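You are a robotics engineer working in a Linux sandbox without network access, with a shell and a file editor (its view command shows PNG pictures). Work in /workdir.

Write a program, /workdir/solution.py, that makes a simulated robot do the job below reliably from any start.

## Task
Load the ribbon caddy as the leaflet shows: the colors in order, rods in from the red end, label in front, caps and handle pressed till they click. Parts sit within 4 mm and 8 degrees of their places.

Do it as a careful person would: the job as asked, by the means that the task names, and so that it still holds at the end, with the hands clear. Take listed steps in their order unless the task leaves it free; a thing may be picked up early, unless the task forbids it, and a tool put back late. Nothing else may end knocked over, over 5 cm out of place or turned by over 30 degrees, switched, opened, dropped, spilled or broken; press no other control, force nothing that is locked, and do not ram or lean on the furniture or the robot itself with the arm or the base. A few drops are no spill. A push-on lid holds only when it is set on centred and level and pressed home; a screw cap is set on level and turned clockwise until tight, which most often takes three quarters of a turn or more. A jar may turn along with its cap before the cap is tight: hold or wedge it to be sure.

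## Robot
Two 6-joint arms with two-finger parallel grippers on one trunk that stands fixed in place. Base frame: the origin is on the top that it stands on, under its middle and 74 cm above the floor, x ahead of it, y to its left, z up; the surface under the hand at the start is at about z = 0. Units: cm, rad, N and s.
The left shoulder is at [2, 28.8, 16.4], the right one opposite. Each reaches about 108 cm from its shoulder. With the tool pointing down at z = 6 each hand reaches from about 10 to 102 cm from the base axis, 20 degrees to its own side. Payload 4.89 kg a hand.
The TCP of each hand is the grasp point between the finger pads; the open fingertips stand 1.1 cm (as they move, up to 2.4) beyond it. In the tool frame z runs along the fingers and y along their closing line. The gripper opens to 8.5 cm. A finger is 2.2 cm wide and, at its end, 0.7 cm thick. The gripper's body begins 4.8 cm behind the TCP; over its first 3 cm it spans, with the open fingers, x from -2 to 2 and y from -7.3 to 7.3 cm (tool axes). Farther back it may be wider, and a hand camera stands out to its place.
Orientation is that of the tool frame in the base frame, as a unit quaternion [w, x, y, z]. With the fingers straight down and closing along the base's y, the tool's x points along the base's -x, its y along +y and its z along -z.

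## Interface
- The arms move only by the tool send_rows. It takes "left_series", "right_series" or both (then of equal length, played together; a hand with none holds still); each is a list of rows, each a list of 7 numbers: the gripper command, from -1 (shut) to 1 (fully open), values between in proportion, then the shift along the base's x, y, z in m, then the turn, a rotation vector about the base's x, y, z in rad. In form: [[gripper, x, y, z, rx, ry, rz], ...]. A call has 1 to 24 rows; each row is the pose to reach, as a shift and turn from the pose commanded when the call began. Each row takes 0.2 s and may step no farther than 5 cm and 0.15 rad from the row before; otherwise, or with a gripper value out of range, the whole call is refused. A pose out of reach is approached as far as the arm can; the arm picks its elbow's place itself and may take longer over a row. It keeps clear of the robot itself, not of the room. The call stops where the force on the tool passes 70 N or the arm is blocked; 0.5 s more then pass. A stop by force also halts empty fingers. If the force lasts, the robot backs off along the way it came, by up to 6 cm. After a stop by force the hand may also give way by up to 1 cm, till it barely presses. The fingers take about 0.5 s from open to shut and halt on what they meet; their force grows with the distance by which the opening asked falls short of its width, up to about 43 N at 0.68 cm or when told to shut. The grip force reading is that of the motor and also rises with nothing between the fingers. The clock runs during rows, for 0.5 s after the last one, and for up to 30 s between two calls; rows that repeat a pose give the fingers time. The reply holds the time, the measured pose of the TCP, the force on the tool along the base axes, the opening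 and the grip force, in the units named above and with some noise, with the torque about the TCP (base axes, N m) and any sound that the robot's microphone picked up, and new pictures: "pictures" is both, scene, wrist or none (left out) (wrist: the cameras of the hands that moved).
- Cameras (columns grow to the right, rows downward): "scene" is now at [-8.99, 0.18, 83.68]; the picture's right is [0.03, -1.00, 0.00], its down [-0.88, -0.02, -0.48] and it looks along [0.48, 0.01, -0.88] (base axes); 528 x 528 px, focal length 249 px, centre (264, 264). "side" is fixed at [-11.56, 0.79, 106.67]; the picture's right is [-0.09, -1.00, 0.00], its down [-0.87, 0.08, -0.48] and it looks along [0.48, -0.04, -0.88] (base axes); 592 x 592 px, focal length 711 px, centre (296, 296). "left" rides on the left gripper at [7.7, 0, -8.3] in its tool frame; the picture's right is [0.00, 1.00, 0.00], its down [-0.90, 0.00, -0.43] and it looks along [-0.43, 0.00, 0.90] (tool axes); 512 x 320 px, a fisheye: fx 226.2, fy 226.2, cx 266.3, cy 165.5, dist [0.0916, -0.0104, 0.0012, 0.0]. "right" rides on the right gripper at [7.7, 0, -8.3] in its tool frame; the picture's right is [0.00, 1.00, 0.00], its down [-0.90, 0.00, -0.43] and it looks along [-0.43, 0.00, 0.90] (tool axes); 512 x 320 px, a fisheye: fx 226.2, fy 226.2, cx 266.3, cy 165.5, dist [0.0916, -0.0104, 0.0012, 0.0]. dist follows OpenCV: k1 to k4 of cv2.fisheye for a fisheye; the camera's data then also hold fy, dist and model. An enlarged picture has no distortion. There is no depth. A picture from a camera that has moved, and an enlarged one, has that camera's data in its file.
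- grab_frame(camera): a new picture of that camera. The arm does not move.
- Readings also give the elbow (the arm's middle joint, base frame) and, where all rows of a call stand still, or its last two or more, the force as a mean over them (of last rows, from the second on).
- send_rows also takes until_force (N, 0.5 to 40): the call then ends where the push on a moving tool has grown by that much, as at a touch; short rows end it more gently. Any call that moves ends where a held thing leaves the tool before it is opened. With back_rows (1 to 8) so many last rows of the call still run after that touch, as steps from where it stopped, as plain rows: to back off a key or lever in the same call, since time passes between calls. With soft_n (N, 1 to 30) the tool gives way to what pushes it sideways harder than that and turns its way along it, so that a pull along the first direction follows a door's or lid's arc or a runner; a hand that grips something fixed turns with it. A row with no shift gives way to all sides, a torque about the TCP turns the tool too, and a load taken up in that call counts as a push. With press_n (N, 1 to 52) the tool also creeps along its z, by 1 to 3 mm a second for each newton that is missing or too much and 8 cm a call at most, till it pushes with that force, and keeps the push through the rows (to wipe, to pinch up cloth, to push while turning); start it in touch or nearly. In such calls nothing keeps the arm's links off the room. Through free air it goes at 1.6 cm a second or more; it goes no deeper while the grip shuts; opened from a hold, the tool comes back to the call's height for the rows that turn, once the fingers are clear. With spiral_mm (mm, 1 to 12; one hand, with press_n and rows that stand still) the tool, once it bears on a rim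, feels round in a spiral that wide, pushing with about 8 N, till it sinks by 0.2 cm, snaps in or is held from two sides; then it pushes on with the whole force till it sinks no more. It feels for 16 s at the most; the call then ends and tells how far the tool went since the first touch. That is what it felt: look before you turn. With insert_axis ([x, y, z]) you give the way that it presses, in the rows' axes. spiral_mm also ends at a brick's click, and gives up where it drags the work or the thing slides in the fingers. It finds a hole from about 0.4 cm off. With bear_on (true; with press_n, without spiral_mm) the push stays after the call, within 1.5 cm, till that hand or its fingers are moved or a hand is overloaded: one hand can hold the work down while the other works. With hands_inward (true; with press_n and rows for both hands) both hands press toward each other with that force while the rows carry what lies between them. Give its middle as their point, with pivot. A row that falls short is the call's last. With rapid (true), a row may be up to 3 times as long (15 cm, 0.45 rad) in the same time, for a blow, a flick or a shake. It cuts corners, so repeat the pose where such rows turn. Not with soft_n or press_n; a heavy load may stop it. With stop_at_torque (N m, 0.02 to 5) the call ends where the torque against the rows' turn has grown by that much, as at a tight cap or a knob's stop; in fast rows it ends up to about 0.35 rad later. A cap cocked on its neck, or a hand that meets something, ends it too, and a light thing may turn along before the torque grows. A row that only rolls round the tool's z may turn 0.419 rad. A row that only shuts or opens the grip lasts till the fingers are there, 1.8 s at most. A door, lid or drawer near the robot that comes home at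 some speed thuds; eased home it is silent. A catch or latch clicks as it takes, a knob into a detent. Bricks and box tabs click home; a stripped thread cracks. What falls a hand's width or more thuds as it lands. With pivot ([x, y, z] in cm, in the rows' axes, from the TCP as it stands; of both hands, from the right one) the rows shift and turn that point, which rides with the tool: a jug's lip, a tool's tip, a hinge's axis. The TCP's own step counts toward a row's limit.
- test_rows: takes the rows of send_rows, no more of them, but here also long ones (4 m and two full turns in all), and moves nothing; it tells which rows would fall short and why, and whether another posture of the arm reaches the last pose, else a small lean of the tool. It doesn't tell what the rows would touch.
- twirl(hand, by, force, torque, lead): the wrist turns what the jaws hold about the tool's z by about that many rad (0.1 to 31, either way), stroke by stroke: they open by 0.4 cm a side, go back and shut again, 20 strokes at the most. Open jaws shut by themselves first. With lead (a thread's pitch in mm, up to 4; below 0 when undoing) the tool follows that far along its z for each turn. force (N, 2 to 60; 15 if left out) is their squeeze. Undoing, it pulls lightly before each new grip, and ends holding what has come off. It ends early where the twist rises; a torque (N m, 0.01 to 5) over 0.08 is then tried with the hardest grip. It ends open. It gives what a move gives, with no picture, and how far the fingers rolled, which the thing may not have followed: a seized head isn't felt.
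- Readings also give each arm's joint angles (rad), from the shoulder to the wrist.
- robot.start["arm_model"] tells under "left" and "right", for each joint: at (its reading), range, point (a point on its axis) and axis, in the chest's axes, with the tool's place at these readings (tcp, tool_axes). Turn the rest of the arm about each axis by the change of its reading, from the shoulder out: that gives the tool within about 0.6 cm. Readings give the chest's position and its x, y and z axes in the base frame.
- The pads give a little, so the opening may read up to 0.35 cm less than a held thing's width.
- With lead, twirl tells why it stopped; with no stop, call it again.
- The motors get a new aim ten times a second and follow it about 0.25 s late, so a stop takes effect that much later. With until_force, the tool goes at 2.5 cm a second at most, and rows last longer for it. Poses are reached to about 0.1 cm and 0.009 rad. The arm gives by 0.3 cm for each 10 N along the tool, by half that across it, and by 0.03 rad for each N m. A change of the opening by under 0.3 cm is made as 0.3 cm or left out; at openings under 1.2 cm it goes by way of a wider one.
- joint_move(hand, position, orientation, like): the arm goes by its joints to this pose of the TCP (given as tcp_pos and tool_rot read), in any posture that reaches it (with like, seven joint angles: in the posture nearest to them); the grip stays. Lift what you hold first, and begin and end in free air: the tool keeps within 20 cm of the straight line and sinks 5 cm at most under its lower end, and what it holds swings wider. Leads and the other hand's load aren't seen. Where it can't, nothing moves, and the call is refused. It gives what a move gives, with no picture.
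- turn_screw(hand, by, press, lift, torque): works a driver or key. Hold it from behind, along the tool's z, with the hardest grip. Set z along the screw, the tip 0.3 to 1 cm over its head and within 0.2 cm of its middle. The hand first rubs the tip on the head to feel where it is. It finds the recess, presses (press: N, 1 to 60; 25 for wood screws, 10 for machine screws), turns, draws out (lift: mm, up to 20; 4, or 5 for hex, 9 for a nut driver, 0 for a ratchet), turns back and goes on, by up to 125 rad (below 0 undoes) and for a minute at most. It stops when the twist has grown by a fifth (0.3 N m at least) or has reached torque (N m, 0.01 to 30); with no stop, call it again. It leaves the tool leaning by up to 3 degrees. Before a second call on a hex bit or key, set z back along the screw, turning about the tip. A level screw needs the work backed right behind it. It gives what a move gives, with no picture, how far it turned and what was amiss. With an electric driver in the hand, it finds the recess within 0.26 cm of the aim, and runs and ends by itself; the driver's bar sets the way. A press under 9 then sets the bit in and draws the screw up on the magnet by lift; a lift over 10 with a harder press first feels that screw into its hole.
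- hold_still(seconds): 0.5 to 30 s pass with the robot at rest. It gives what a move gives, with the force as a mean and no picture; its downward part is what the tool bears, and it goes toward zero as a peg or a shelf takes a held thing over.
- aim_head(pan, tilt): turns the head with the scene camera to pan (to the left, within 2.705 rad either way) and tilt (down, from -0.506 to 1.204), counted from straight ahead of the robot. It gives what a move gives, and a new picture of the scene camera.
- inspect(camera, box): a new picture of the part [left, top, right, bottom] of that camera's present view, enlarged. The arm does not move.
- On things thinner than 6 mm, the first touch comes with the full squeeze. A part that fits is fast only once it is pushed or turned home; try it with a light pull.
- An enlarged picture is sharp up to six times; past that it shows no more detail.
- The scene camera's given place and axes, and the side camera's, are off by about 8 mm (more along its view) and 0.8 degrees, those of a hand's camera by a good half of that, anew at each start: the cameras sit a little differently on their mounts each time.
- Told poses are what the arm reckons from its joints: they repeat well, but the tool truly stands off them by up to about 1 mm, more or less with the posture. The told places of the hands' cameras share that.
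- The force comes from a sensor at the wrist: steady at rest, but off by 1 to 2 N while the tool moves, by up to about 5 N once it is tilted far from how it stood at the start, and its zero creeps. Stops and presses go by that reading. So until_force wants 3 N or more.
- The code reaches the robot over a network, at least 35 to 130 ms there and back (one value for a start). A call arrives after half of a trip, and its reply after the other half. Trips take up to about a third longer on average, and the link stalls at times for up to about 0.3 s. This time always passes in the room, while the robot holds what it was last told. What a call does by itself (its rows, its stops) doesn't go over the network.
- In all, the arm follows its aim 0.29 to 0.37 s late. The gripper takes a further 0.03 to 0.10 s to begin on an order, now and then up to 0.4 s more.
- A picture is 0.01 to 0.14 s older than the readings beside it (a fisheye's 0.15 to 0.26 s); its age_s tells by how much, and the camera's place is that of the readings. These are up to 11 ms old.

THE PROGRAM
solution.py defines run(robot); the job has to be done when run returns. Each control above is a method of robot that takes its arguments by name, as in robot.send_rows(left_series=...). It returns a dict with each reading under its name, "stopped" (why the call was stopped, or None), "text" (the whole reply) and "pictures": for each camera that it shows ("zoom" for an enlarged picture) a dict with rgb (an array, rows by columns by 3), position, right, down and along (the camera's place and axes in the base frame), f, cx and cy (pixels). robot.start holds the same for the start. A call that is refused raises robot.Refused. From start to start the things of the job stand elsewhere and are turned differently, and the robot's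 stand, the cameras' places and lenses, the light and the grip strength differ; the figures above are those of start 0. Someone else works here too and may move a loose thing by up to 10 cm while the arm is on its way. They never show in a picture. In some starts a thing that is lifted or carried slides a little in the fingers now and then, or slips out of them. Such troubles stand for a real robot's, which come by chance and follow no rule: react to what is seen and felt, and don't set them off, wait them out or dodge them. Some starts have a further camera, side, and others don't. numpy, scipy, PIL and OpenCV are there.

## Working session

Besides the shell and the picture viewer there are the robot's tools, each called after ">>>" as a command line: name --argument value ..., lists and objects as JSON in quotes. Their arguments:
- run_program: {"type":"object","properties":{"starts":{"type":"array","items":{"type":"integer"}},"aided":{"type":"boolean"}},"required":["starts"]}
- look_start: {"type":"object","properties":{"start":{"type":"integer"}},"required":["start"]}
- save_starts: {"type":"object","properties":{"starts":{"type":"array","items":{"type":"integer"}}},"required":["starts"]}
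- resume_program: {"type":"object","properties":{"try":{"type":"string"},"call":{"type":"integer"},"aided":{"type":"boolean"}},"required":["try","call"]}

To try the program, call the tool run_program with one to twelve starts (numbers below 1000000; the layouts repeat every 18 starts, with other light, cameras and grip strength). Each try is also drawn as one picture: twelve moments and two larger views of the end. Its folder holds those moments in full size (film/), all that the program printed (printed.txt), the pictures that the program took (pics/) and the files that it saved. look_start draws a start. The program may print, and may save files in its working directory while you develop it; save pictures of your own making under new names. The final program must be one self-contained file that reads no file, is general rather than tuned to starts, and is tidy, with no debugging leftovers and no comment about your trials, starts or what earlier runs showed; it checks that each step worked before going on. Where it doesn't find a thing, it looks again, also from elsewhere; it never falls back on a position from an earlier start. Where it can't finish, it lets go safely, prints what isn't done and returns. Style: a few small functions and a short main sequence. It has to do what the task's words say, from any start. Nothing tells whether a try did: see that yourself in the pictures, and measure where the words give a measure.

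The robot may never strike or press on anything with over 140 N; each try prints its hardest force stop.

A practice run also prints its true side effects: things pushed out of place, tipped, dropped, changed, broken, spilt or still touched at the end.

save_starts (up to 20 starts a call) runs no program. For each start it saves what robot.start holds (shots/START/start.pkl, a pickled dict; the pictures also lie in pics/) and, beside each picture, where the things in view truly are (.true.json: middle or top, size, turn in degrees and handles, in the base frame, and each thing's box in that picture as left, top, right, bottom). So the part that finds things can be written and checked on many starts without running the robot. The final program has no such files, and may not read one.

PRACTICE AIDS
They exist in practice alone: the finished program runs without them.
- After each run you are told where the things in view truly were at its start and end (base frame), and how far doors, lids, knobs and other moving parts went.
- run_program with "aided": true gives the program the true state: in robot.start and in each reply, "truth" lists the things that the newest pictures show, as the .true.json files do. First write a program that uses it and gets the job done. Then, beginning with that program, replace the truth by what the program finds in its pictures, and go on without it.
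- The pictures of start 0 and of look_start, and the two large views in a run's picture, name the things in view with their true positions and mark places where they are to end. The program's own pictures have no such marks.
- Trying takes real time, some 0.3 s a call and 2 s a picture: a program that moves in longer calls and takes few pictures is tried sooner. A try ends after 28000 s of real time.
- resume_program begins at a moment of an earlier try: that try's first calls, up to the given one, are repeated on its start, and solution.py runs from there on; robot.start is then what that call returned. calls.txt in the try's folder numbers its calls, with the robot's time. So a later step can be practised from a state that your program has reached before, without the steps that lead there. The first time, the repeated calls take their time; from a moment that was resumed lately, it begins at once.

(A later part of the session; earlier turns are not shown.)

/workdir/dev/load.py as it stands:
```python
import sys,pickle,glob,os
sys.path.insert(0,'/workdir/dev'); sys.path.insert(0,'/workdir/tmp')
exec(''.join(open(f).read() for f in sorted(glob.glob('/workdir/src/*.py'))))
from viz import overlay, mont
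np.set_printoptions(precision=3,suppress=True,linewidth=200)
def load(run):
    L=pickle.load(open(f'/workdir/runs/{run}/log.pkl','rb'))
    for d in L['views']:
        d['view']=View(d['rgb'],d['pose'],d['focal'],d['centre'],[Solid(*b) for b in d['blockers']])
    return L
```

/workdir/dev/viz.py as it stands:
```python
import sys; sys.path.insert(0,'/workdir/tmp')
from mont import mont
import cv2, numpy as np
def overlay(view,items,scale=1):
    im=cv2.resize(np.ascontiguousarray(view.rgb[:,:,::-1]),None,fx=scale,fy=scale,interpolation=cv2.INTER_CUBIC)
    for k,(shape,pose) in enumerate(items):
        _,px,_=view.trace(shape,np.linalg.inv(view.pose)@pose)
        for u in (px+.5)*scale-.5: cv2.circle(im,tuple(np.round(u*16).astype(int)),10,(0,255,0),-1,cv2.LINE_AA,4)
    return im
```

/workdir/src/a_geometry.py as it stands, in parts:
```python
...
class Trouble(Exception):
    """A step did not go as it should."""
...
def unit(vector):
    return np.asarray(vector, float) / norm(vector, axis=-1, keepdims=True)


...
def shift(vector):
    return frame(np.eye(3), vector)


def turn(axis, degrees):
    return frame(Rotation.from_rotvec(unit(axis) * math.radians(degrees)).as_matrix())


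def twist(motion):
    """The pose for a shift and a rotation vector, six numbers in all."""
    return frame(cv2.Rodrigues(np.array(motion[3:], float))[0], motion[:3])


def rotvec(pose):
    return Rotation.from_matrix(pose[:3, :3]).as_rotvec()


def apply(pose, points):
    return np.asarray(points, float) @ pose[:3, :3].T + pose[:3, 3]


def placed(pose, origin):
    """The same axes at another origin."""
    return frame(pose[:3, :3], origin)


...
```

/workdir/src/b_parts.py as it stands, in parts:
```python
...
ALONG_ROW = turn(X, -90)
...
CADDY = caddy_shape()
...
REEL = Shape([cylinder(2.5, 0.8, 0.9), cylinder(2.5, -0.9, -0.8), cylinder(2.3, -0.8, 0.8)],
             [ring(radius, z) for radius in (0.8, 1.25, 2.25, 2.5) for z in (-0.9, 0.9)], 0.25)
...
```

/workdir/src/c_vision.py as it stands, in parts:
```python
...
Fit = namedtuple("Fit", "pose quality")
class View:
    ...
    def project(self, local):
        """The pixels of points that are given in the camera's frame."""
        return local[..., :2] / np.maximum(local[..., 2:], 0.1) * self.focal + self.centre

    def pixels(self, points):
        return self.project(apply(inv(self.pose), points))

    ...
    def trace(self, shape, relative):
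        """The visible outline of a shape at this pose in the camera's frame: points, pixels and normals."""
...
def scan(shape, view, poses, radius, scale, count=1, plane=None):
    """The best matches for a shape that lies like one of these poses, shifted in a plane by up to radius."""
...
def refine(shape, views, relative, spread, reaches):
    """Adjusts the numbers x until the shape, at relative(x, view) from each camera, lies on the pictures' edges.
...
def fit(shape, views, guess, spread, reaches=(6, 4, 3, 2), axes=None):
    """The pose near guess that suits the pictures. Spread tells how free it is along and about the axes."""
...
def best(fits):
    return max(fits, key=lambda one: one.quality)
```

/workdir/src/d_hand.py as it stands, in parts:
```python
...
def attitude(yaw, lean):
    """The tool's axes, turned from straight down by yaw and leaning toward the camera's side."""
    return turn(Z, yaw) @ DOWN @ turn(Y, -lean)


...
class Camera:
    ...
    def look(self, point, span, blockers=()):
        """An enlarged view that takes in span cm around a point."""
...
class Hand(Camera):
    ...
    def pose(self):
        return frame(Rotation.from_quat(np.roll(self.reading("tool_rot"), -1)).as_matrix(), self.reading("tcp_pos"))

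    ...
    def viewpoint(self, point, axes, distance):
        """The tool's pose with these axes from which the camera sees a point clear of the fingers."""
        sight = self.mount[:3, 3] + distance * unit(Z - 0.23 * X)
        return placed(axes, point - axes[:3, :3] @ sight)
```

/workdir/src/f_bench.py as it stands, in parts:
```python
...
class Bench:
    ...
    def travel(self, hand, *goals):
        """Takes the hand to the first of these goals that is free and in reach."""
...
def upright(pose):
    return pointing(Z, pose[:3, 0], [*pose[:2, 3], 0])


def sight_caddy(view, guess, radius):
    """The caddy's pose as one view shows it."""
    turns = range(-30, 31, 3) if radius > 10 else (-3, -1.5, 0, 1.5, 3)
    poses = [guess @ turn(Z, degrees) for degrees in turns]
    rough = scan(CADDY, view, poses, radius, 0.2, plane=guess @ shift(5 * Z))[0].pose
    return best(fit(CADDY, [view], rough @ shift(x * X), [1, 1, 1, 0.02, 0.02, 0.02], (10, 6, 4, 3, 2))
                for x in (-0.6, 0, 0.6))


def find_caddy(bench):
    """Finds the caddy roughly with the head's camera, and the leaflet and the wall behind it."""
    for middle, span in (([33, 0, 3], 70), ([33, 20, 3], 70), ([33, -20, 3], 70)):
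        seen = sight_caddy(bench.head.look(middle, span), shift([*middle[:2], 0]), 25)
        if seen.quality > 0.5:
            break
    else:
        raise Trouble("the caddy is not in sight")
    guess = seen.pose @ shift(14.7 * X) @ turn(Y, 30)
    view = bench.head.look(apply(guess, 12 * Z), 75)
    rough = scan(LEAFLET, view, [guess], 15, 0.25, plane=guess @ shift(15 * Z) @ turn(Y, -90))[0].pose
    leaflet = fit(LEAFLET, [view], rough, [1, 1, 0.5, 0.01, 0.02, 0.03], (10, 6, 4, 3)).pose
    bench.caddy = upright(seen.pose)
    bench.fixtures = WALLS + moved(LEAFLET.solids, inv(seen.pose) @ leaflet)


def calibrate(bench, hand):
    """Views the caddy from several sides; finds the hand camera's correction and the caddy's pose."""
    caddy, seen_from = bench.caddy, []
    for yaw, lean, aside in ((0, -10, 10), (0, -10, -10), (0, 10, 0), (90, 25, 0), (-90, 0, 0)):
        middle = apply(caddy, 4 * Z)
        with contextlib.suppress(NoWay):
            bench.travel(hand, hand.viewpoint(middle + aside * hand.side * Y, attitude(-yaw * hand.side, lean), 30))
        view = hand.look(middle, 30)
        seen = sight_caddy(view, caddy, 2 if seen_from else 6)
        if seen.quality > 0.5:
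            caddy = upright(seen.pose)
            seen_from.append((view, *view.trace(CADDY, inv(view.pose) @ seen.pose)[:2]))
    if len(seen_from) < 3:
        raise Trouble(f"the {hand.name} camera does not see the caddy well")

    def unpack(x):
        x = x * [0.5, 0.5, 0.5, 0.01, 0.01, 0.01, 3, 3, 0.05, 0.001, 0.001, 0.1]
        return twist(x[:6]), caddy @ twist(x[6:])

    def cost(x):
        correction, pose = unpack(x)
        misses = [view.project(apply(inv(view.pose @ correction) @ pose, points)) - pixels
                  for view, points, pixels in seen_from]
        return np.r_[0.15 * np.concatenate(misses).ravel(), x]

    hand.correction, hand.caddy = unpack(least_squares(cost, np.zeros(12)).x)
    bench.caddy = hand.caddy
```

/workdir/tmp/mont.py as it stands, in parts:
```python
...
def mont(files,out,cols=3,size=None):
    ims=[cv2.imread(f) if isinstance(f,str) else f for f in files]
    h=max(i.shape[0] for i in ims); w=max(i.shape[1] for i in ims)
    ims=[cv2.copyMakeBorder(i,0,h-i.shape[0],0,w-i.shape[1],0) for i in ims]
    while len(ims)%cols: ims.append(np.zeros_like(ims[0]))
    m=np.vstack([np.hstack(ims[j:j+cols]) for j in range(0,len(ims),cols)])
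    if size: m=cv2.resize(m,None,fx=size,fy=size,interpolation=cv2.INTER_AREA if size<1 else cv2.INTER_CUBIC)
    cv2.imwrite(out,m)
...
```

>>> run_program --starts '[18,31]' --aided true

```text
start 18: the program crashed; ended at 521 s after 319 calls; force stops 1, the hardest at 70 N; side effects: rc reel white is still touched; picture: runs/009_start18/film.png
truly, at the start (base frame, cm): purple satin reel middle [28.0, -19.7, 1.7], turned -90.0 degrees; blue satin reel middle [29.0, 15.3, 1.7], turned 73.0 degrees; green satin reel middle [30.9, -34.4, 1.7], turned 121.0 degrees; yellow satin reel middle [37.0, 13.8, 1.7], turned -90.0 degrees; black satin reel middle [39.3, -22.6, 1.7], turned 45.0 degrees; white satin reel middle [14.7, 28.5, 1.7], turned 116.0 degrees; pink satin reel middle [40.7, -31.3, 1.7], turned -138.0 degrees; red satin reel middle [36.6, 30.7, 1.4], turned -134.0 degrees; orange satin reel middle [25.4, -26.2, 1.7], turned -87.0 degrees; brown satin reel middle [43.3, 22.6, 1.4], turned -172.0 degrees; red headed rod middle [18.6, -2.9, 2.4], turned -180.0 degrees; red headed rod middle [15.0, -2.9, 2.4], turned -180.0 degrees; caddy label middle [18.0, -20.2, 2.8], turned -90.0 degrees; white rod cap middle [18.0, 12.3, 1.6], turned -90.0 degrees; white rod cap middle [17.0, 17.0, 1.6], turned 149.0 degrees; caddy handle middle [39.7, -2.7, 1.5], turned -90.0 degrees
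truly, at the end (base frame, cm): purple satin reel middle [33.3, 3.9, 4.6], turned 0.0 degrees; blue satin reel middle [33.3, 0.6, 4.6], turned 0.0 degrees; green satin reel middle [33.3, -2.7, 4.6], turned 180.0 degrees; yellow satin reel middle [33.3, -6.0, 4.6], turned 180.0 degrees; black satin reel middle [33.3, -9.3, 4.6], turned 0.0 degrees; white satin reel middle [14.6, 28.7, 6.5], turned 115.0 degrees; pink satin reel middle [25.7, 0.6, 4.6], turned 180.0 degrees; red satin reel middle [25.7, -2.7, 4.6], turned -180.0 degrees; orange satin reel middle [25.7, -6.0, 4.6], turned 0.0 degrees; brown satin reel middle [25.7, -9.3, 4.6], turned 180.0 degrees; red headed rod middle [18.6, -2.9, 2.4], turned 180.0 degrees; red headed rod middle [15.0, -2.9, 2.4], turned 180.0 degrees; caddy label middle [18.0, -20.2, 2.8], turned -90.0 degrees; white rod cap middle [18.0, 12.3, 1.6], turned -90.0 degrees; white rod cap middle [17.0, 17.0, 1.6], turned 149.0 degrees; caddy handle middle [39.7, -2.7, 1.5], turned -90.0 degrees
.  ]
== brown reel call 203 t 287
  [209] push left left 0.12 F [-0.3 -0.9  1.6]
  load left moved [ 0.04  0.07 -0.02] [ 1.07 -0.43  0.01] at [0.06 0.03 1.88]
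  [217] push right left 0.00 F [0.2 1.1 1. ]
  load right moved [-0.24  0.45  0.81] [ -1.94 -12.49  -0.02] at [-0.3   0.14  4.39]
  [225] push right left 0.80 F [-0.9  0.3 -1. ]
seat brown reel 0.7582255790602321 [-0.11 -0.18 -0.  ] [ 0. -0. -0.]
== orange reel call 228 t 326
  [235] push right left -0.05 F [-0.4 -0.1  0.3]
  load right moved [-0.05 -0.05  0.01] [ 0.42 -0.03  0.56] at [-0.08 -0.04  1.47]
  [243] push left left -0.01 F [-0.7  0.7  0.7]
  load left moved [-0.08 -0.04  0.69] [  0.5  -12.16   0.59] at [-0.08 -0.03  4.13]
  [251] push left left -0.02 F [ 0.3 -0.3  0.3]
seat orange reel 0.7434643320784141 [-0.04  0.51 -0.03] [-0.  0. -0.]
== red reel call 254 t 381
  [261] push left left 0.05 F [-0.2  0.5  0.6]
  load left moved [-0.42 -0.06 -0.19] [ 0.66 -1.18  0.38] at [-0.39 -0.01  1.6 ]
  [269] push right left 0.05 F [0.3 0.3 1.2]
  load right moved [-0.38  0.39  0.98] [ -1.62 -11.96  -0.62] at [-0.39 -0.03  4.53]
  [277] push right left -0.01 F [ 0.1 -0.3  0.4]
seat red reel 0.7574241762817341 [-0.07 -0.11  0.01] [ 0. -0. -0.]
== pink reel call 280 t 428
  [286] push right left 0.00 F [-0.2 -0.6  0. ]
  load right moved [-0.02 -0.03  0.05] [-0.25  0.11  0.31] at [ 0.01 -0.05  1.55]
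  [294] push left left 0.04 F [-0.8  1.1  1.3]
  load left moved [-0.06  0.03  0.66] [ 0.58 18.34 -0.47] at [-0.04  0.03  4.14]
  [302] push left left -0.04 F [-0.6 -0.3  0. ]
seat pink reel 0.7547271211856226 [0.   0.49 0.01] [ 0.  0. -0.]
== white reel call 305 t 466
  [317] push left left 0.06 F [ 0.9 -0.7  0.9]
Traceback (most recent call last):
  File "solution.py", line 1067, in run
    _mark(b,r.name); seat_reel(b,r)
                     ~~~~~~~~~^^^^^
  File "solution.py", line 987, in seat_reel
    hand = hand_over(bench, hand)
  File "solution.py", line 963, in hand_over
    bench.travel(giver, *(pose for pose in poses if bench.room(giver, [pose]) > 2))
    ~~~~~~~~~~~~^^^^^^^^^^^^^^^^^^^^^^^^^^^^^^^^^^^^^^^^^^^^^^^^^^^^^^^^^^^^^^^^^^^
  File "solution.py", line 749, in travel
    raise NoWay(f"the {hand.name} hand finds no free way")
<run_path>.NoWay: the left hand finds no free way

start 31: the program crashed; ended at 157 s after 116 calls; force stops 0; side effects: none; picture: runs/009_start31/film.png
truly, at the start (base frame, cm): purple satin reel middle [33.0, -24.7, 1.7], turned -90.0 degrees; blue satin reel middle [35.3, 8.5, 1.7], turned -171.0 degrees; green satin reel middle [17.4, -35.0, 1.5], turned -78.0 degrees; yellow satin reel middle [45.1, 10.7, 1.7], turned -95.0 degrees; black satin reel middle [42.0, -24.2, 1.7], turned -90.0 degrees; white satin reel middle [32.5, 16.3, 1.7], turned -21.0 degrees; pink satin reel middle [42.4, -40.5, 1.5], turned -63.0 degrees; red satin reel middle [44.1, 21.2, 1.7], turned -52.0 degrees; orange satin reel middle [40.6, -32.3, 1.7], turned 67.0 degrees; brown satin reel middle [17.0, 25.6, 1.3], turned 22.0 degrees; red headed rod middle [23.6, -7.9, 2.4], turned -180.0 degrees; red headed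 rod middle [20.0, -7.9, 2.4], turned -180.0 degrees; caddy label middle [23.0, -25.2, 2.8], turned -90.0 degrees; white rod cap middle [23.0, 7.3, 1.6], turned -90.0 degrees; white rod cap middle [23.0, 11.8, 1.6], turned -90.0 degrees; caddy handle middle [47.7, -8.2, 0.8], turned -93.0 degrees
truly, at the end (base frame, cm): purple satin reel middle [33.0, -24.7, 1.7], turned -90.0 degrees; blue satin reel middle [35.3, 8.5, 1.7], turned -171.0 degrees; green satin reel middle [17.4, -35.0, 1.5], turned -78.0 degrees; yellow satin reel middle [38.3, -11.0, 4.6], turned 180.0 degrees; black satin reel middle [38.3, -14.3, 4.6], turned 0.0 degrees; white satin reel middle [32.5, 16.3, 1.7], turned -21.0 degrees; pink satin reel middle [42.4, -40.5, 1.5], turned -64.0 degrees; red satin reel middle [44.1, 21.2, 1.7], turned -52.0 degrees; orange satin reel middle [40.6, -32.3, 1.7], turned 67.0 degrees; brown satin reel middle [17.0, 25.6, 1.3], turned 21.0 degrees; red headed rod middle [23.6, -7.9, 2.4], turned -180.0 degrees; red headed rod middle [20.0, -7.9, 2.4], turned -180.0 degrees; caddy label middle [23.0, -25.2, 2.8], turned -90.0 degrees; white rod cap middle [23.0, 7.3, 1.6], turned -90.0 degrees; white rod cap middle [23.0, 11.8, 1.6], turned -90.0 degrees; caddy handle middle [47.7, -8.2, 0.8], turned -93.0 degrees
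left [34.55 -7.65 -0.01] [ 0.03 -0.01  0.23]
right [34.56 -7.69  0.1 ] [-0.01 -0.04  0.22]
missing ['rod', 'rod', 'handle', 'label']
== black reel call 66 t 82
  [72] push right left -0.00 F [-0.7  0.3  0.7]
  load right moved [-0.03  0.04  0.02] [0.07 0.43 0.46] at [-0.07  0.    1.54]
  [80] push left left 0.05 F [-0.9 -0.4  0.5]
  load left moved [0.03 0.02 0.01] [-0.42  3.04  0.75] at [ 0.04 -0.03  3.47]
  [88] push left left 0.54 F [-0.9 -0.4  1.6]
seat black reel 0.7592299675406731 [-0.1  -0.09  0.02] [-0.  0. -0.]
== yellow reel call 91 t 120
  [97] push left left 0.05 F [-0.1  0.1  0.4]
  load left moved [ 0.08  0.01 -0.03] [0.48 0.25 0.15] at [0.06 0.   1.52]
  [105] push right left -0.01 F [0.5 0.4 2. ]
  load right moved [-0.44 -0.1   0.88] [-0.34 17.8  -0.25] at [-0.35 -0.11  4.3 ]
  [113] push right left 0.01 F [-0.4 -0.5  0.3]
seat yellow reel 0.7519859204564735 [-0.14 -0.16  0.04] [ 0.01 -0.    0.  ]
== green reel call 116 t 157
Traceback (most recent call last):
  File "solution.py", line 1067, in run
    _mark(b,r.name); seat_reel(b,r)
                     ~~~~~~~~~^^^^^
  File "solution.py", line 985, in seat_reel
    hand = take(bench, reel, rim_grips)
  File "solution.py", line 895, in take
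    approach(bench, taker, part, grips)
    ~~~~~~~~^^^^^^^^^^^^^^^^^^^^^^^^^^^
  File "solution.py", line 884, in approach
    raise NoWay(f"there is no free way to grip the {part.name}")
<run_path>.NoWay: there is no free way to grip the green reel
```

```bash
cd /workdir && head -42 runs/009_start18/printed.txt; cat > tmp/t5.py <<'EOF'
exec(open('/workdir/dev/load.py').read())
L=load('009_start18'); ims=[]
V=[d for d in L['views'] if d['tag'] in('check_load','check_seat','examine')]
for d in V[8:20]:
    v=d['view']; h=d['cam']; items=[]
    T=[t for t in (d['truth'] or []) if d['step'].split()[0]+' satin' in t['name']]
    if d['tag']=='check_load':
        items=[(REEL,d['tools'][h]@d['grips'][h])]
        if T: print(d['step'],h,'true in tool',apply(inv(d['tools'][h]),T[0]['centre']),'guess',d['grips'][h][:3,3])
    ims.append(overlay(v,items))
mont(ims,'tmp/m.png',4,0.8)
for d in V:
    h=d['cam']; T=[t for t in (d['truth'] or []) if d['step'].split()[0]+' satin' in t['name']]
    if d['tag']=='check_load' and T: print(d['step'],h,'true in tool',apply(inv(d['tools'][h]),T[0]['centre']),'guess',d['grips'][h][:3,3])
EOF
python3 tmp/t5.py
```

```text
left [29.57 -2.67  0.08] [ 0.07 -0.32  0.41]
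right [29.46 -2.65  0.04] [0.01 0.03 0.16]
missing ['rod', 'rod', 'handle', 'label']
== black reel call 66 t 82
  [72] push right left 0.01 F [-0.8 -0.2  0.6]
  load right moved [-0.06 -0.08 -0.03] [-1.31  0.26  0.11] at [-0.03 -0.03  1.45]
  [80] push left left -0.05 F [-0.6  0.8  0.6]
  load left moved [-0.06 -0.05  0.63] [  0.17 -11.81   0.56] at [0.02 0.02 4.02]
  [88] push left left 0.06 F [ 0.  -0.7  0.2]
seat black reel 0.6872229097661472 [-0.05  0.45 -0.02] [ 0. -0. -0.]
== yellow reel call 91 t 121
  [97] push left left 0.13 F [-0.6  0.2  4.5]
  load left moved [ 0.03  0.03 -0.13] [-0.13  0.67  0.01] at [ 0.04 -0.02  1.84]
  [105] push right left 0.04 F [-0.1  0.5  1.3]
  load right moved [-0.18  0.4   0.65] [-1.47 -6.15  1.2 ] at [-0.21  0.12  4.26]
  [113] push right left 1.13 F [ 0.2 -0.5  1.9]
  [115] push right left 1.17 F [-0.7  0.1  1.2]
  [117] push right left 1.02 F [ 0.1 -0.3 -0.1]
  [119] push right left 1.18 F [-0.2 -0.1  0.8]
  [121] push right left 0.05 F [-0.4 -0.7  1.3]
seat yellow reel 0.7693028594552302 [-0.09 -0.13 -0.09] [-0.01  0.   -0.  ]
== green reel call 124 t 169
  [130] push right left 0.05 F [-0.1 -0.3  0. ]
  load right moved [-0.08  0.05  0.04] [-0.25 -0.59  0.22] at [-0.1  -0.02  1.59]
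  [138] push left left 0.04 F [-0.6  0.6  0.9]
  load left moved [ 0.01 -0.01  0.86] [ 0.16 11.73  0.44] at [ 0.06 -0.02  4.36]
  [146] push left left -0.03 F [ 0.  -0.1  0.3]
seat green reel 0.7477739228063748 [-0.03  0.52  0.01] [ 0. -0. -0.]
== blue reel call 149 t 207
  [155] push left left 0.09 F [-0.2 -0.2  3.1]
  [156] stopped stopped in row 1 (left hand): the force on the tool passed its limit at 70 N (the readings are from after the stop); the commanded pose is now the measured one
  load left moved [ 0.02  0.05 -0.13] [1.27 0.52 0.14] at [0.07 0.01 1.81]
  [163] push right left 0.04 F [0.2 1.3 1.1]
  load right moved [-0.12  0.45  0.59] [ -0.42 -18.31   0.49] at [-0.1   0.11  4.16]
  [171] push right left 1.24 F [-0.5  0.   0.9]
  [173] push right left 1.22 F [-0.9 -0.6  0.4]
  [175] push right left 0.04 F [0.6 0.3 2.2]
seat blue reel 0.7669068852016522 [-0.08 -0.19 -0.05] [-0.01  0.01 -0.  ]
== purple reel call 178 t 250
  [184] push right left 0.00 F [-0.2  0.4  0.6]
  load right moved [-0.03 -0.    0.04] [-0.21  0.62  0.23] at [-0.04 -0.01  1.58]
  [192] push left left 0.01 F [-0.9  1.   0.8]
green reel right true in tool [ 0.051 -0.021  1.556] guess [-0.02  -0.065  1.546]
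green reel left true in tool [ 0.071 -0.082  3.58 ] guess [ 0.047 -0.008  3.498]
blue reel left true in tool [0.198 0.038 1.146] guess [ 0.053 -0.039  1.94 ]
blue reel right true in tool [0.07  0.115 3.73 ] guess [ 0.025 -0.342  3.565]
purple reel right true in tool [0.02  0.008 1.556] guess [-0.01  -0.005  1.538]
purple reel left true in tool [ 0.037 -0.091  3.579] guess [0.079 0.04  3.46 ]
black reel right true in tool [ 0.092 -0.045  1.457] guess [0.027 0.051 1.476]
black reel left true in tool [ 0.077 -0.007  3.54 ] guess [0.079 0.065 3.387]
yellow reel left true in tool [0.141 0.008 1.188] guess [ 0.018 -0.057  1.972]
yellow reel right true in tool [0.01  0.132 3.78 ] guess [-0.03  -0.277  3.613]
green reel right true in tool [ 0.051 -0.021  1.556] guess [-0.02  -0.065  1.546]
green reel left true in tool [ 0.071 -0.082  3.58 ] guess [ 0.047 -0.008  3.498]
blue reel left true in tool [0.198 0.038 1.146] guess [ 0.053 -0.039  1.94 ]
blue reel right true in tool [0.07  0.115 3.73 ] guess [ 0.025 -0.342  3.565]
purple reel right true in tool [0.02  0.008 1.556] guess [-0.01  -0.005  1.538]
purple reel left true in tool [ 0.037 -0.091  3.579] guess [0.079 0.04  3.46 ]
brown reel left true in tool [ 0.132 -0.028  1.195] guess [ 0.026 -0.034  1.895]
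brown reel right true in tool [0.008 0.053 3.68 ] guess [-0.064 -0.305  3.576]
orange reel right true in tool [ 0.028 -0.057  1.457] guess [-0.035  0.008  1.456]
orange reel left true in tool [ 0.011 -0.007  3.58 ] guess [0.001 0.015 3.446]
red reel left true in tool [-0.361 -0.045  0.936] guess [0.023 0.05  1.785]
red reel right true in tool [-0.003  0.057  3.61 ] guess [-0.006 -0.417  3.545]
pink reel right true in tool [ 0.113 -0.032  1.57 ] guess [ 0.033 -0.02   1.507]
pink reel left true in tool [0.037 0.009 3.61 ] guess [ 0.015 -0.004  3.485]
```

View /workdir/tmp/m.png

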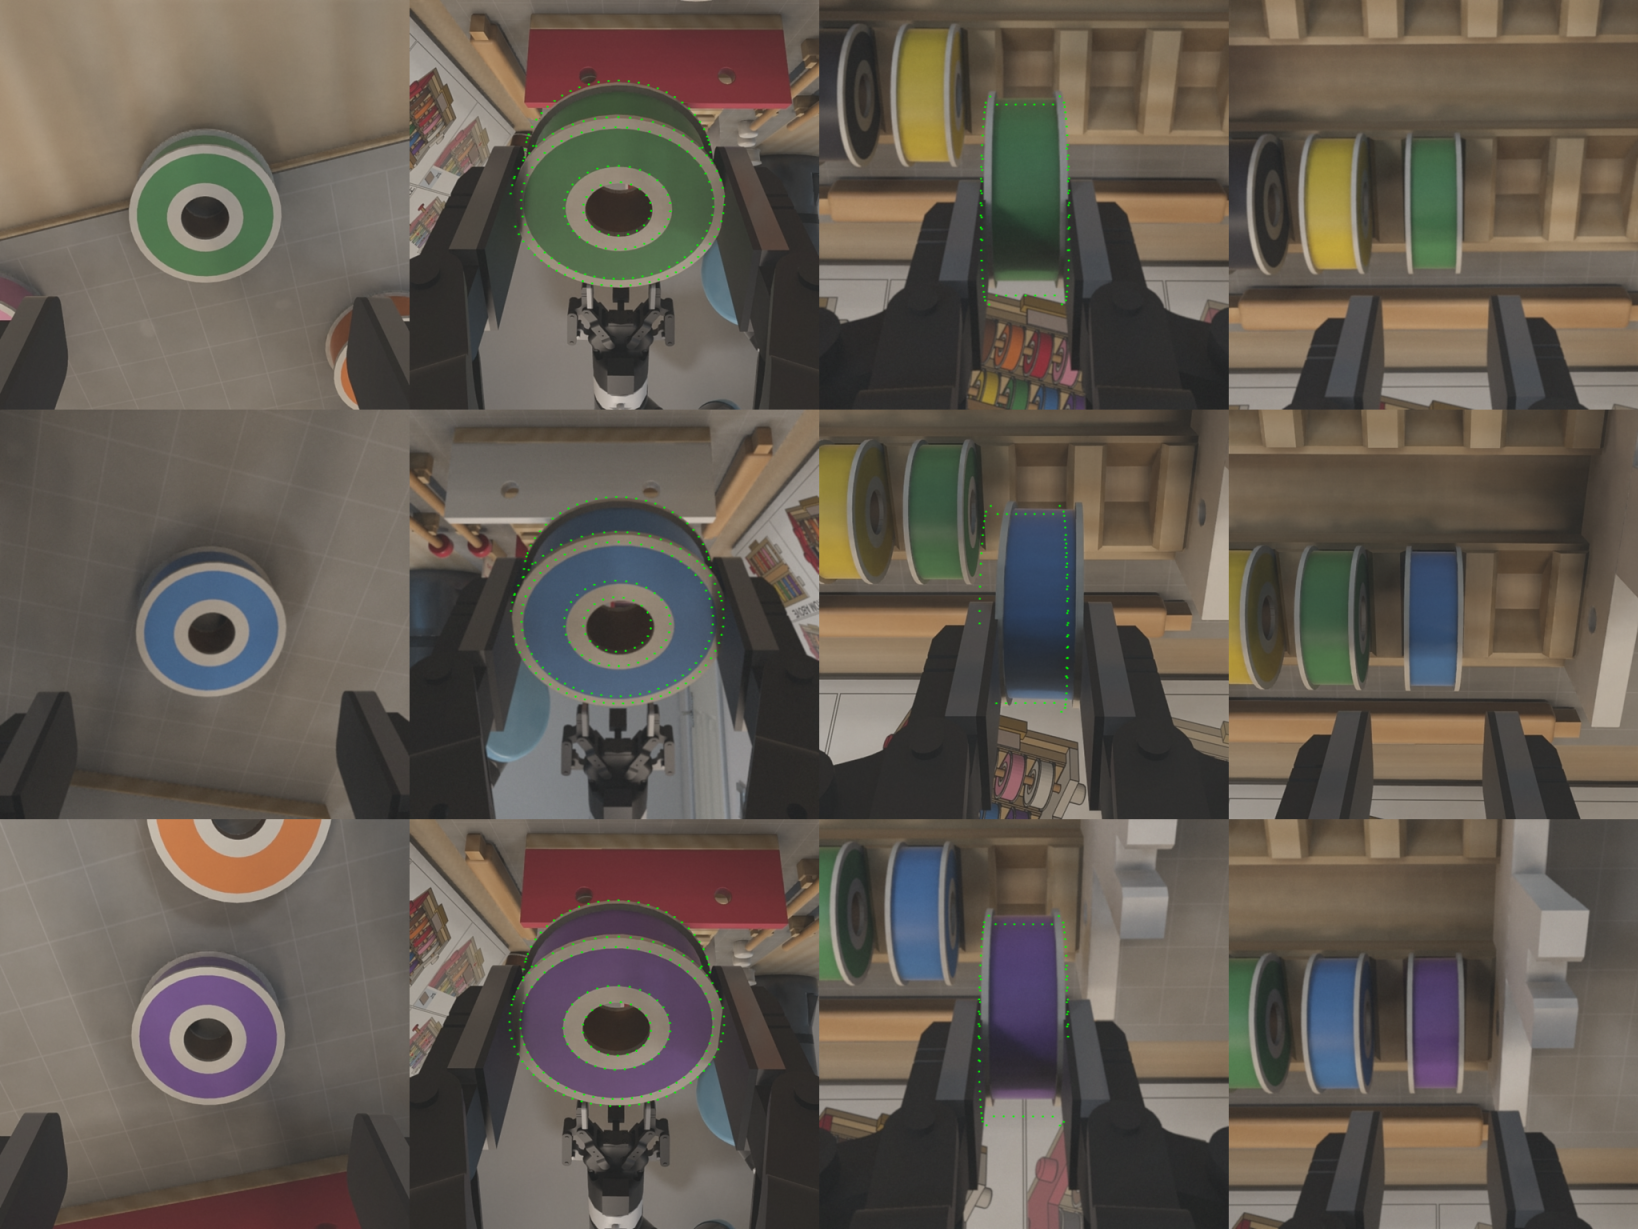

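```bash
cd /workdir && cat > tmp/t5.py <<'EOF'
exec(open('/workdir/dev/load.py').read())
L=load('009_start18'); ims=[]
V=[d for d in L['views'] if d['tag']=='calibrate']
for d in V:
    v=d['view']; s=sight_caddy(v,L['caddy'],2); print(d['cam'],s.quality,s.pose[:3,3],rotvec(s.pose),v.focal,v.centre)
    if d['cam']=='left': ims.append(overlay(v,[(CADDY,s.pose)]))
mont(ims,'tmp/m.png',3)
for h in('left','right'): p=L['start']['pictures'][h]; print({k:p[k] for k in p if k!='rgb'})
EOF
python3 tmp/t5.py
```

```text
left 0.5391176016317957 [29.895 -2.568  0.271] [-0.002 -0.031  0.005] 432.8 [460.4 390.4]
left 0.5286431924130109 [29.85  -2.514  0.311] [ 0.011 -0.031  0.007] 442.5 [ 52.6 386.1]
left 0.7682341054717865 [29.942 -2.552 -0.883] [0.002 0.    0.007] 455.4 [256.1 386.1]
left 0.8111971708683804 [29.612 -3.312 -0.74 ] [-0.001  0.     0.008] 461.9 [256.2 384.6]
left 0.47237008209955933 [29.693 -2.246  0.265] [ 0.005 -0.024  0.014] 462.1 [253.4 384.6]
right 0.8295954065263449 [29.342 -2.503  0.427] [0.008 0.002 0.   ] 435.8 [ 54.1 387.8]
right 0.8338468130156713 [29.327 -2.548  0.352] [0.003 0.002 0.   ] 435.1 [458.  387.8]
right 0.7972913397676062 [29.215 -2.481  0.328] [0.004 0.003 0.002] 461.2 [259.  387.3]
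right 0.8330475555681961 [29.322 -2.925  0.239] [0.001 0.005 0.003] 461.2 [259.  387.3]
right 0.821367730651692 [29.624 -2.496  0.376] [-0.002 -0.005  0.001] 461.0 [256.2 387.1]
{'position': array([46.93, 12.94, 40.47]), 'right': array([-0.002,  1.   , -0.001]), 'down': array([0.903, 0.002, 0.43 ]), 'along': array([ 0.43 ,  0.   , -0.903]), 'f': 226.2, 'cx': 266.3, 'cy': 165.5, 'fy': 226.2, 'dist': array([ 0.092, -0.01 ,  0.001,  0.   ]), 'model': 'fisheye', 'age_s': 0.251}
{'position': array([ 46.14, -27.92,  44.02]), 'right': array([-0.001,  1.   , -0.   ]), 'down': array([0.903, 0.001, 0.429]), 'along': array([ 0.429,  0.   , -0.903]), 'f': 226.2, 'cx': 266.3, 'cy': 165.5, 'fy': 226.2, 'dist': array([ 0.092, -0.01 ,  0.001,  0.   ]), 'model': 'fisheye', 'age_s': 0.226}
```

View /workdir/tmp/m.png

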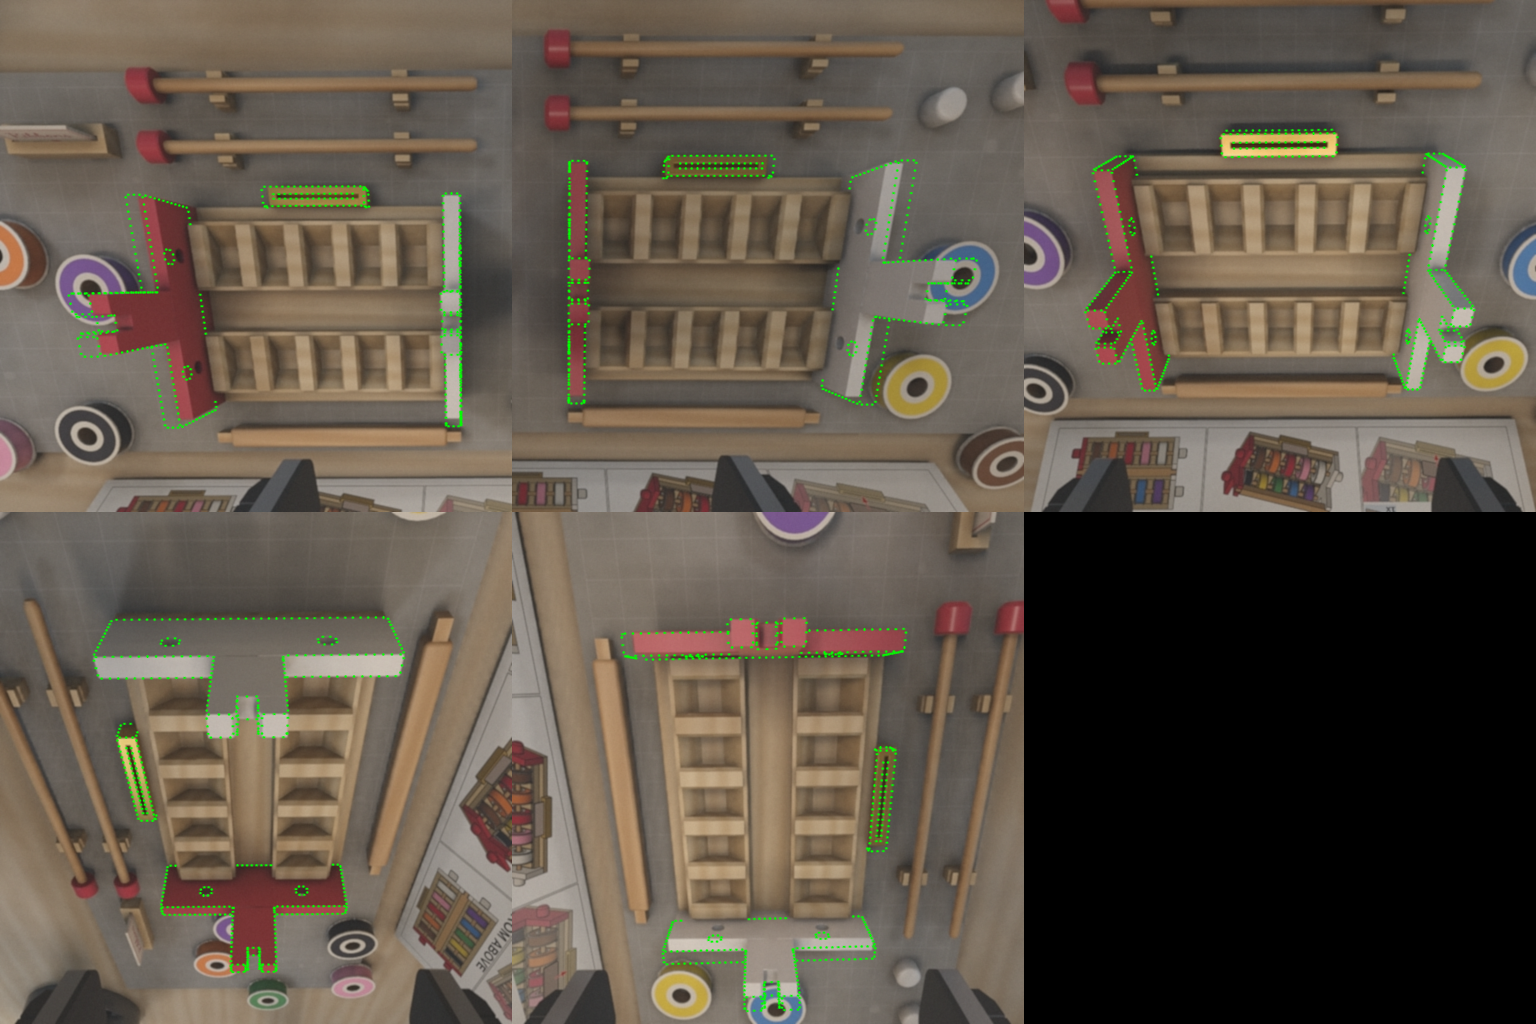

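```bash
cd /workdir && python3 - <<'EOF'
p='/workdir/src/f_bench.py'; s=open(p).read()
i=s.index("def sight_caddy"); j=s.index("def find_caddy")
s=s[:i]+'''def sight_caddy(view, guess, radius):
    """The caddy's pose as one view shows it."""
    turns = range(-30, 31, 3) if radius > 10 else (-2, 0, 2)
    poses = [guess @ shift(z * Z) @ turn(Z, degrees) for degrees in turns for z in (-1.2, -0.6, 0, 0.6, 1.2)]
    rough = scan(CADDY, view, poses, radius, 0.2, plane=guess @ shift(5 * Z))[0].pose
    return best(fit(CADDY, [view], rough @ shift(nudge), [1, 1, 1, 0.02, 0.02, 0.02], (10, 6, 4, 3, 2))
                for nudge in (0 * X, 0.6 * X, -0.6 * X, 0.7 * Z, -0.7 * Z))


'''+s[j:]
i=s.index("def calibrate")
s=s[:i]+'''def solve_mount(views, caddy):
    """The correction to a camera's pose and the caddy's pose that suit these views of it."""
    traces = []
    for view in views:
        seen = sight_caddy(view, caddy, 6)
        if seen.quality > 0.62:
            caddy = upright(seen.pose)
            traces.append((view, *view.trace(CADDY, inv(view.pose) @ seen.pose)[:2]))
    spread = np.array([0.5, 0.5, 0.5, 0.01, 0.01, 0.01, 3, 3, 0.05, 0.001, 0.001, 0.1])

    def relative(x, view):
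        return inv(view.pose @ twist(x[:6])) @ caddy @ twist(x[6:])

    def cost(x):
        misses = [view.project(apply(relative(x * spread, view), points)) - pixels for view, points, pixels in traces]
        return np.concatenate([x, *(0.15 * miss.ravel() for miss in misses)])

    rough = least_squares(cost, np.zeros(12)).x * spread
    fine, quality = refine(CADDY, views, lambda x, view: relative(rough + x, view), 0.3 * spread, (4, 3, 2))
    return twist((rough + fine)[:6]), Fit(caddy @ twist((rough + fine)[6:]), quality)


def calibrate(bench, hand):
    """Views the caddy from several sides; finds the hand camera's correction and the caddy's pose."""
    middle, views = apply(bench.caddy, 4 * Z), []
    for distance in (30, 27, 33):
        for yaw, lean, aside in ((0, -10, 10), (0, -10, -10), (0, 10, 0), (90, 25, 0), (-90, 0, 0)):
            with contextlib.suppress(NoWay):
                axes = attitude(-yaw * hand.side, lean)
                bench.travel(hand, hand.viewpoint(middle + aside * hand.side * Y, axes, distance))
                views.append(hand.look(middle, 30))
        correction, seen = solve_mount(views, bench.caddy)
        if seen.quality > 0.55:
            hand.correction, hand.caddy, bench.caddy = correction, seen.pose, seen.pose
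            return
    raise Trouble(f"the {hand.name} camera does not see the caddy well")


'''
open(p,'w').write(s)
EOF
cat > tmp/t5.py <<'EOF'
exec(open('/workdir/dev/load.py').read())
import time
for r in ('009_start18','009_start31','008_start24','008_start29','008_start22','007_start0','007_start6','007_start13','007_start15'):
    L=load(r)
    for h in('left','right'):
        V=[d['view'] for d in L['views'] if d['tag'] in('calibrate','cal') and d['cam']==h]; t=time.time()
        c,s=solve_mount(V,shift([1.5,-2,0])@upright(L['caddy'])); print(r,h,'%.2f'%s.quality,s.pose[:3,3],rotvec(s.pose)*100,'|',c[:3,3],rotvec(c)*100,'%.1f'%(time.time()-t))
EOF
python3 tmp/t5.py
```

```text
009_start18 left 0.82 [29.512 -2.659 -0.001] [ 0.02  -0.003  0.187] | [-0.007  0.201 -0.925] [ 0.178 -0.376  0.319] 2.5
009_start18 right 0.81 [29.465 -2.657  0.059] [0.009 0.041 0.179] | [-0.029  0.002  0.366] [-0.065 -0.301 -0.206] 2.5
009_start31 left 0.81 [34.549 -7.656 -0.011] [ 0.038 -0.034  0.287] | [-0.282  0.11   0.101] [ 0.311  0.468 -0.963] 2.5
009_start31 right 0.78 [34.554 -7.696  0.128] [-0.026 -0.058  0.241] | [0.204 0.064 0.051] [ 0.466  0.217 -0.654] 2.3
008_start24 left 0.76 [34.551 12.197 -0.073] [-0.093 -0.07   0.48 ] | [0.14  0.01  0.788] [-0.558  0.718  0.007] 1.9
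008_start24 right 0.77 [34.575 12.244  0.004] [-0.001 -0.08  -0.234] | [-0.06  -0.246 -0.82 ] [ 0.705 -0.054  0.499] 2.0
008_start29 left 0.80 [34.535  2.319 -0.019] [ 0.026 -0.075  0.003] | [ 0.366 -0.333 -0.216] [ 0.121 -0.525  0.154] 1.9
008_start29 right 0.82 [34.619  2.341 -0.006] [ 0.07  -0.024 -0.151] | [-0.273  0.318 -0.547] [ 0.904 -0.168  0.107] 1.9
008_start22 left 0.86 [29.497  2.324 -0.055] [ 0.019 -0.046 -0.251] | [-0.349  0.341  0.687] [-0.139 -0.492 -0.958] 1.9
008_start22 right 0.79 [29.478  2.377  0.091] [-0.027  0.004 -0.065] | [-0.326 -0.251  0.328] [-0.289  0.246 -0.372] 1.8
007_start0 left 0.83 [29.439 -2.766 -0.06 ] [-0.034  0.088  0.438] | [-0.11   0.104 -0.157] [ 0.138 -0.348 -0.002] 1.4
007_start0 right 0.85 [29.414 -2.725  0.054] [-0.037  0.014  0.019] | [ 0.303 -0.42   0.639] [-0.216 -1.097  0.856] 1.5
007_start6 left 0.81 [34.448 12.274 -0.032] [-0.035 -0.002  0.095] | [ 0.103 -0.091 -0.181] [ 0.551  0.773 -0.423] 1.4
007_start6 right 0.85 [34.447 12.3    0.06 ] [-0.015  0.008 -0.256] | [ 0.344 -0.633 -0.261] [ 0.257  0.487 -0.327] 1.4
007_start13 left 0.63 [34.37  -7.54   0.138] [ 0.07  -0.012 -0.8  ] | [-0.211 -0.472  0.43 ] [ 0.384 -0.288  1.067] 1.4
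007_start13 right 0.80 [34.388 -7.635  0.044] [0.013 0.041 0.666] | [-0.227  0.005 -0.199] [-0.323  0.196 -0.25 ] 1.4
007_start15 left 0.81 [34.598  2.32   0.005] [ 0.013 -0.031  0.659] | [-0.177  0.37  -0.462] [ 0.087  0.538 -0.109] 1.4
007_start15 right 0.84 [34.541  2.228  0.013] [-0.037 -0.007 -0.305] | [-0.303 -0.145 -0.826] [ 0.689 -0.268  0.198] 1.4
```

```bash
cd /workdir && cat >> dev/load.py <<'EOF'
def recal(L):
    for h in('left','right'):
        V=[d['view'] for d in L['views'] if d['tag'] in('calibrate','cal') and d['cam']==h]
        if not V: continue
        c,s=solve_mount(V,L['caddy'])
        for d in L['views']:
            if d['cam']==h and d['tag'] not in('calibrate','cal'): d['view'].pose=d['view'].pose@inv(d['corr'])@c
def true_of(d,key):
    return [t for t in (d['truth'] or []) if key in t['name']]
EOF
cat > tmp/t5.py <<'EOF'
exec(open('/workdir/dev/load.py').read())
L=load('009_start18'); recal(L)
V=[d for d in L['views'] if d['tag']=='check_load']
ims=[]
for d in V:
    v=d['view']; h=d['cam']; T=true_of(d,d['step'].split()[0]+' satin')[0]
    if d['openings'][h]>3: continue
    P=placed(d['tools'][h],T['centre'])@ALONG_ROW
    eye=v.pose[:3,3]; u=unit(eye-P[:3,3]); u=unit(u-P[:3,2]*(u@P[:3,2]))
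    zs=np.arange(-1.2,1.2,.02); pts=P[:3,3]+2.5*u+zs[:,None]*P[:3,2]
    px=v.pixels(pts).astype(np.float32); prof=cv2.remap(v.smooth,px[None,:,0],px[None,:,1],cv2.INTER_LINEAR)[0]
    g=norm(np.gradient(prof,axis=0),axis=1); pk=[i for i in range(1,len(g)-1) if g[i]>g[i-1] and g[i]>=g[i+1] and g[i]>1.5]
    print(d['step'],h,zs[pk])
    if len(ims)<3: ims.append(overlay(v,[(REEL,P)]))
mont(ims,'tmp/m.png',3)
EOF
python3 tmp/t5.py
```

```text
black reel left [-0.96 -0.9  -0.72 -0.6   0.76  0.92  1.  ]
yellow reel right [-1.1  -1.04 -0.88  0.46  0.62  0.78  0.88  1.06]
green reel left [-0.9  -0.82 -0.66 -0.58  0.68  0.82  0.98  1.06]
blue reel right [-1.08 -1.02 -0.86  0.46  0.58  0.64  0.8   0.9 ]
purple reel left [-0.88 -0.8  -0.62 -0.54  0.86  1.02  1.1 ]
brown reel right [-1.02 -0.96 -0.8  -0.72 -0.62  0.7   0.86  0.96]
orange reel left [-1.16 -1.1  -1.   -0.92 -0.76 -0.68  0.58  0.72  0.9   0.98  1.12]
red reel right [-1.16 -1.12 -1.04 -0.96 -0.8   0.56  0.7   0.86  0.94]
pink reel left [-0.98 -0.9  -0.74 -0.66  0.68  0.74  0.9   0.98  1.14]
```

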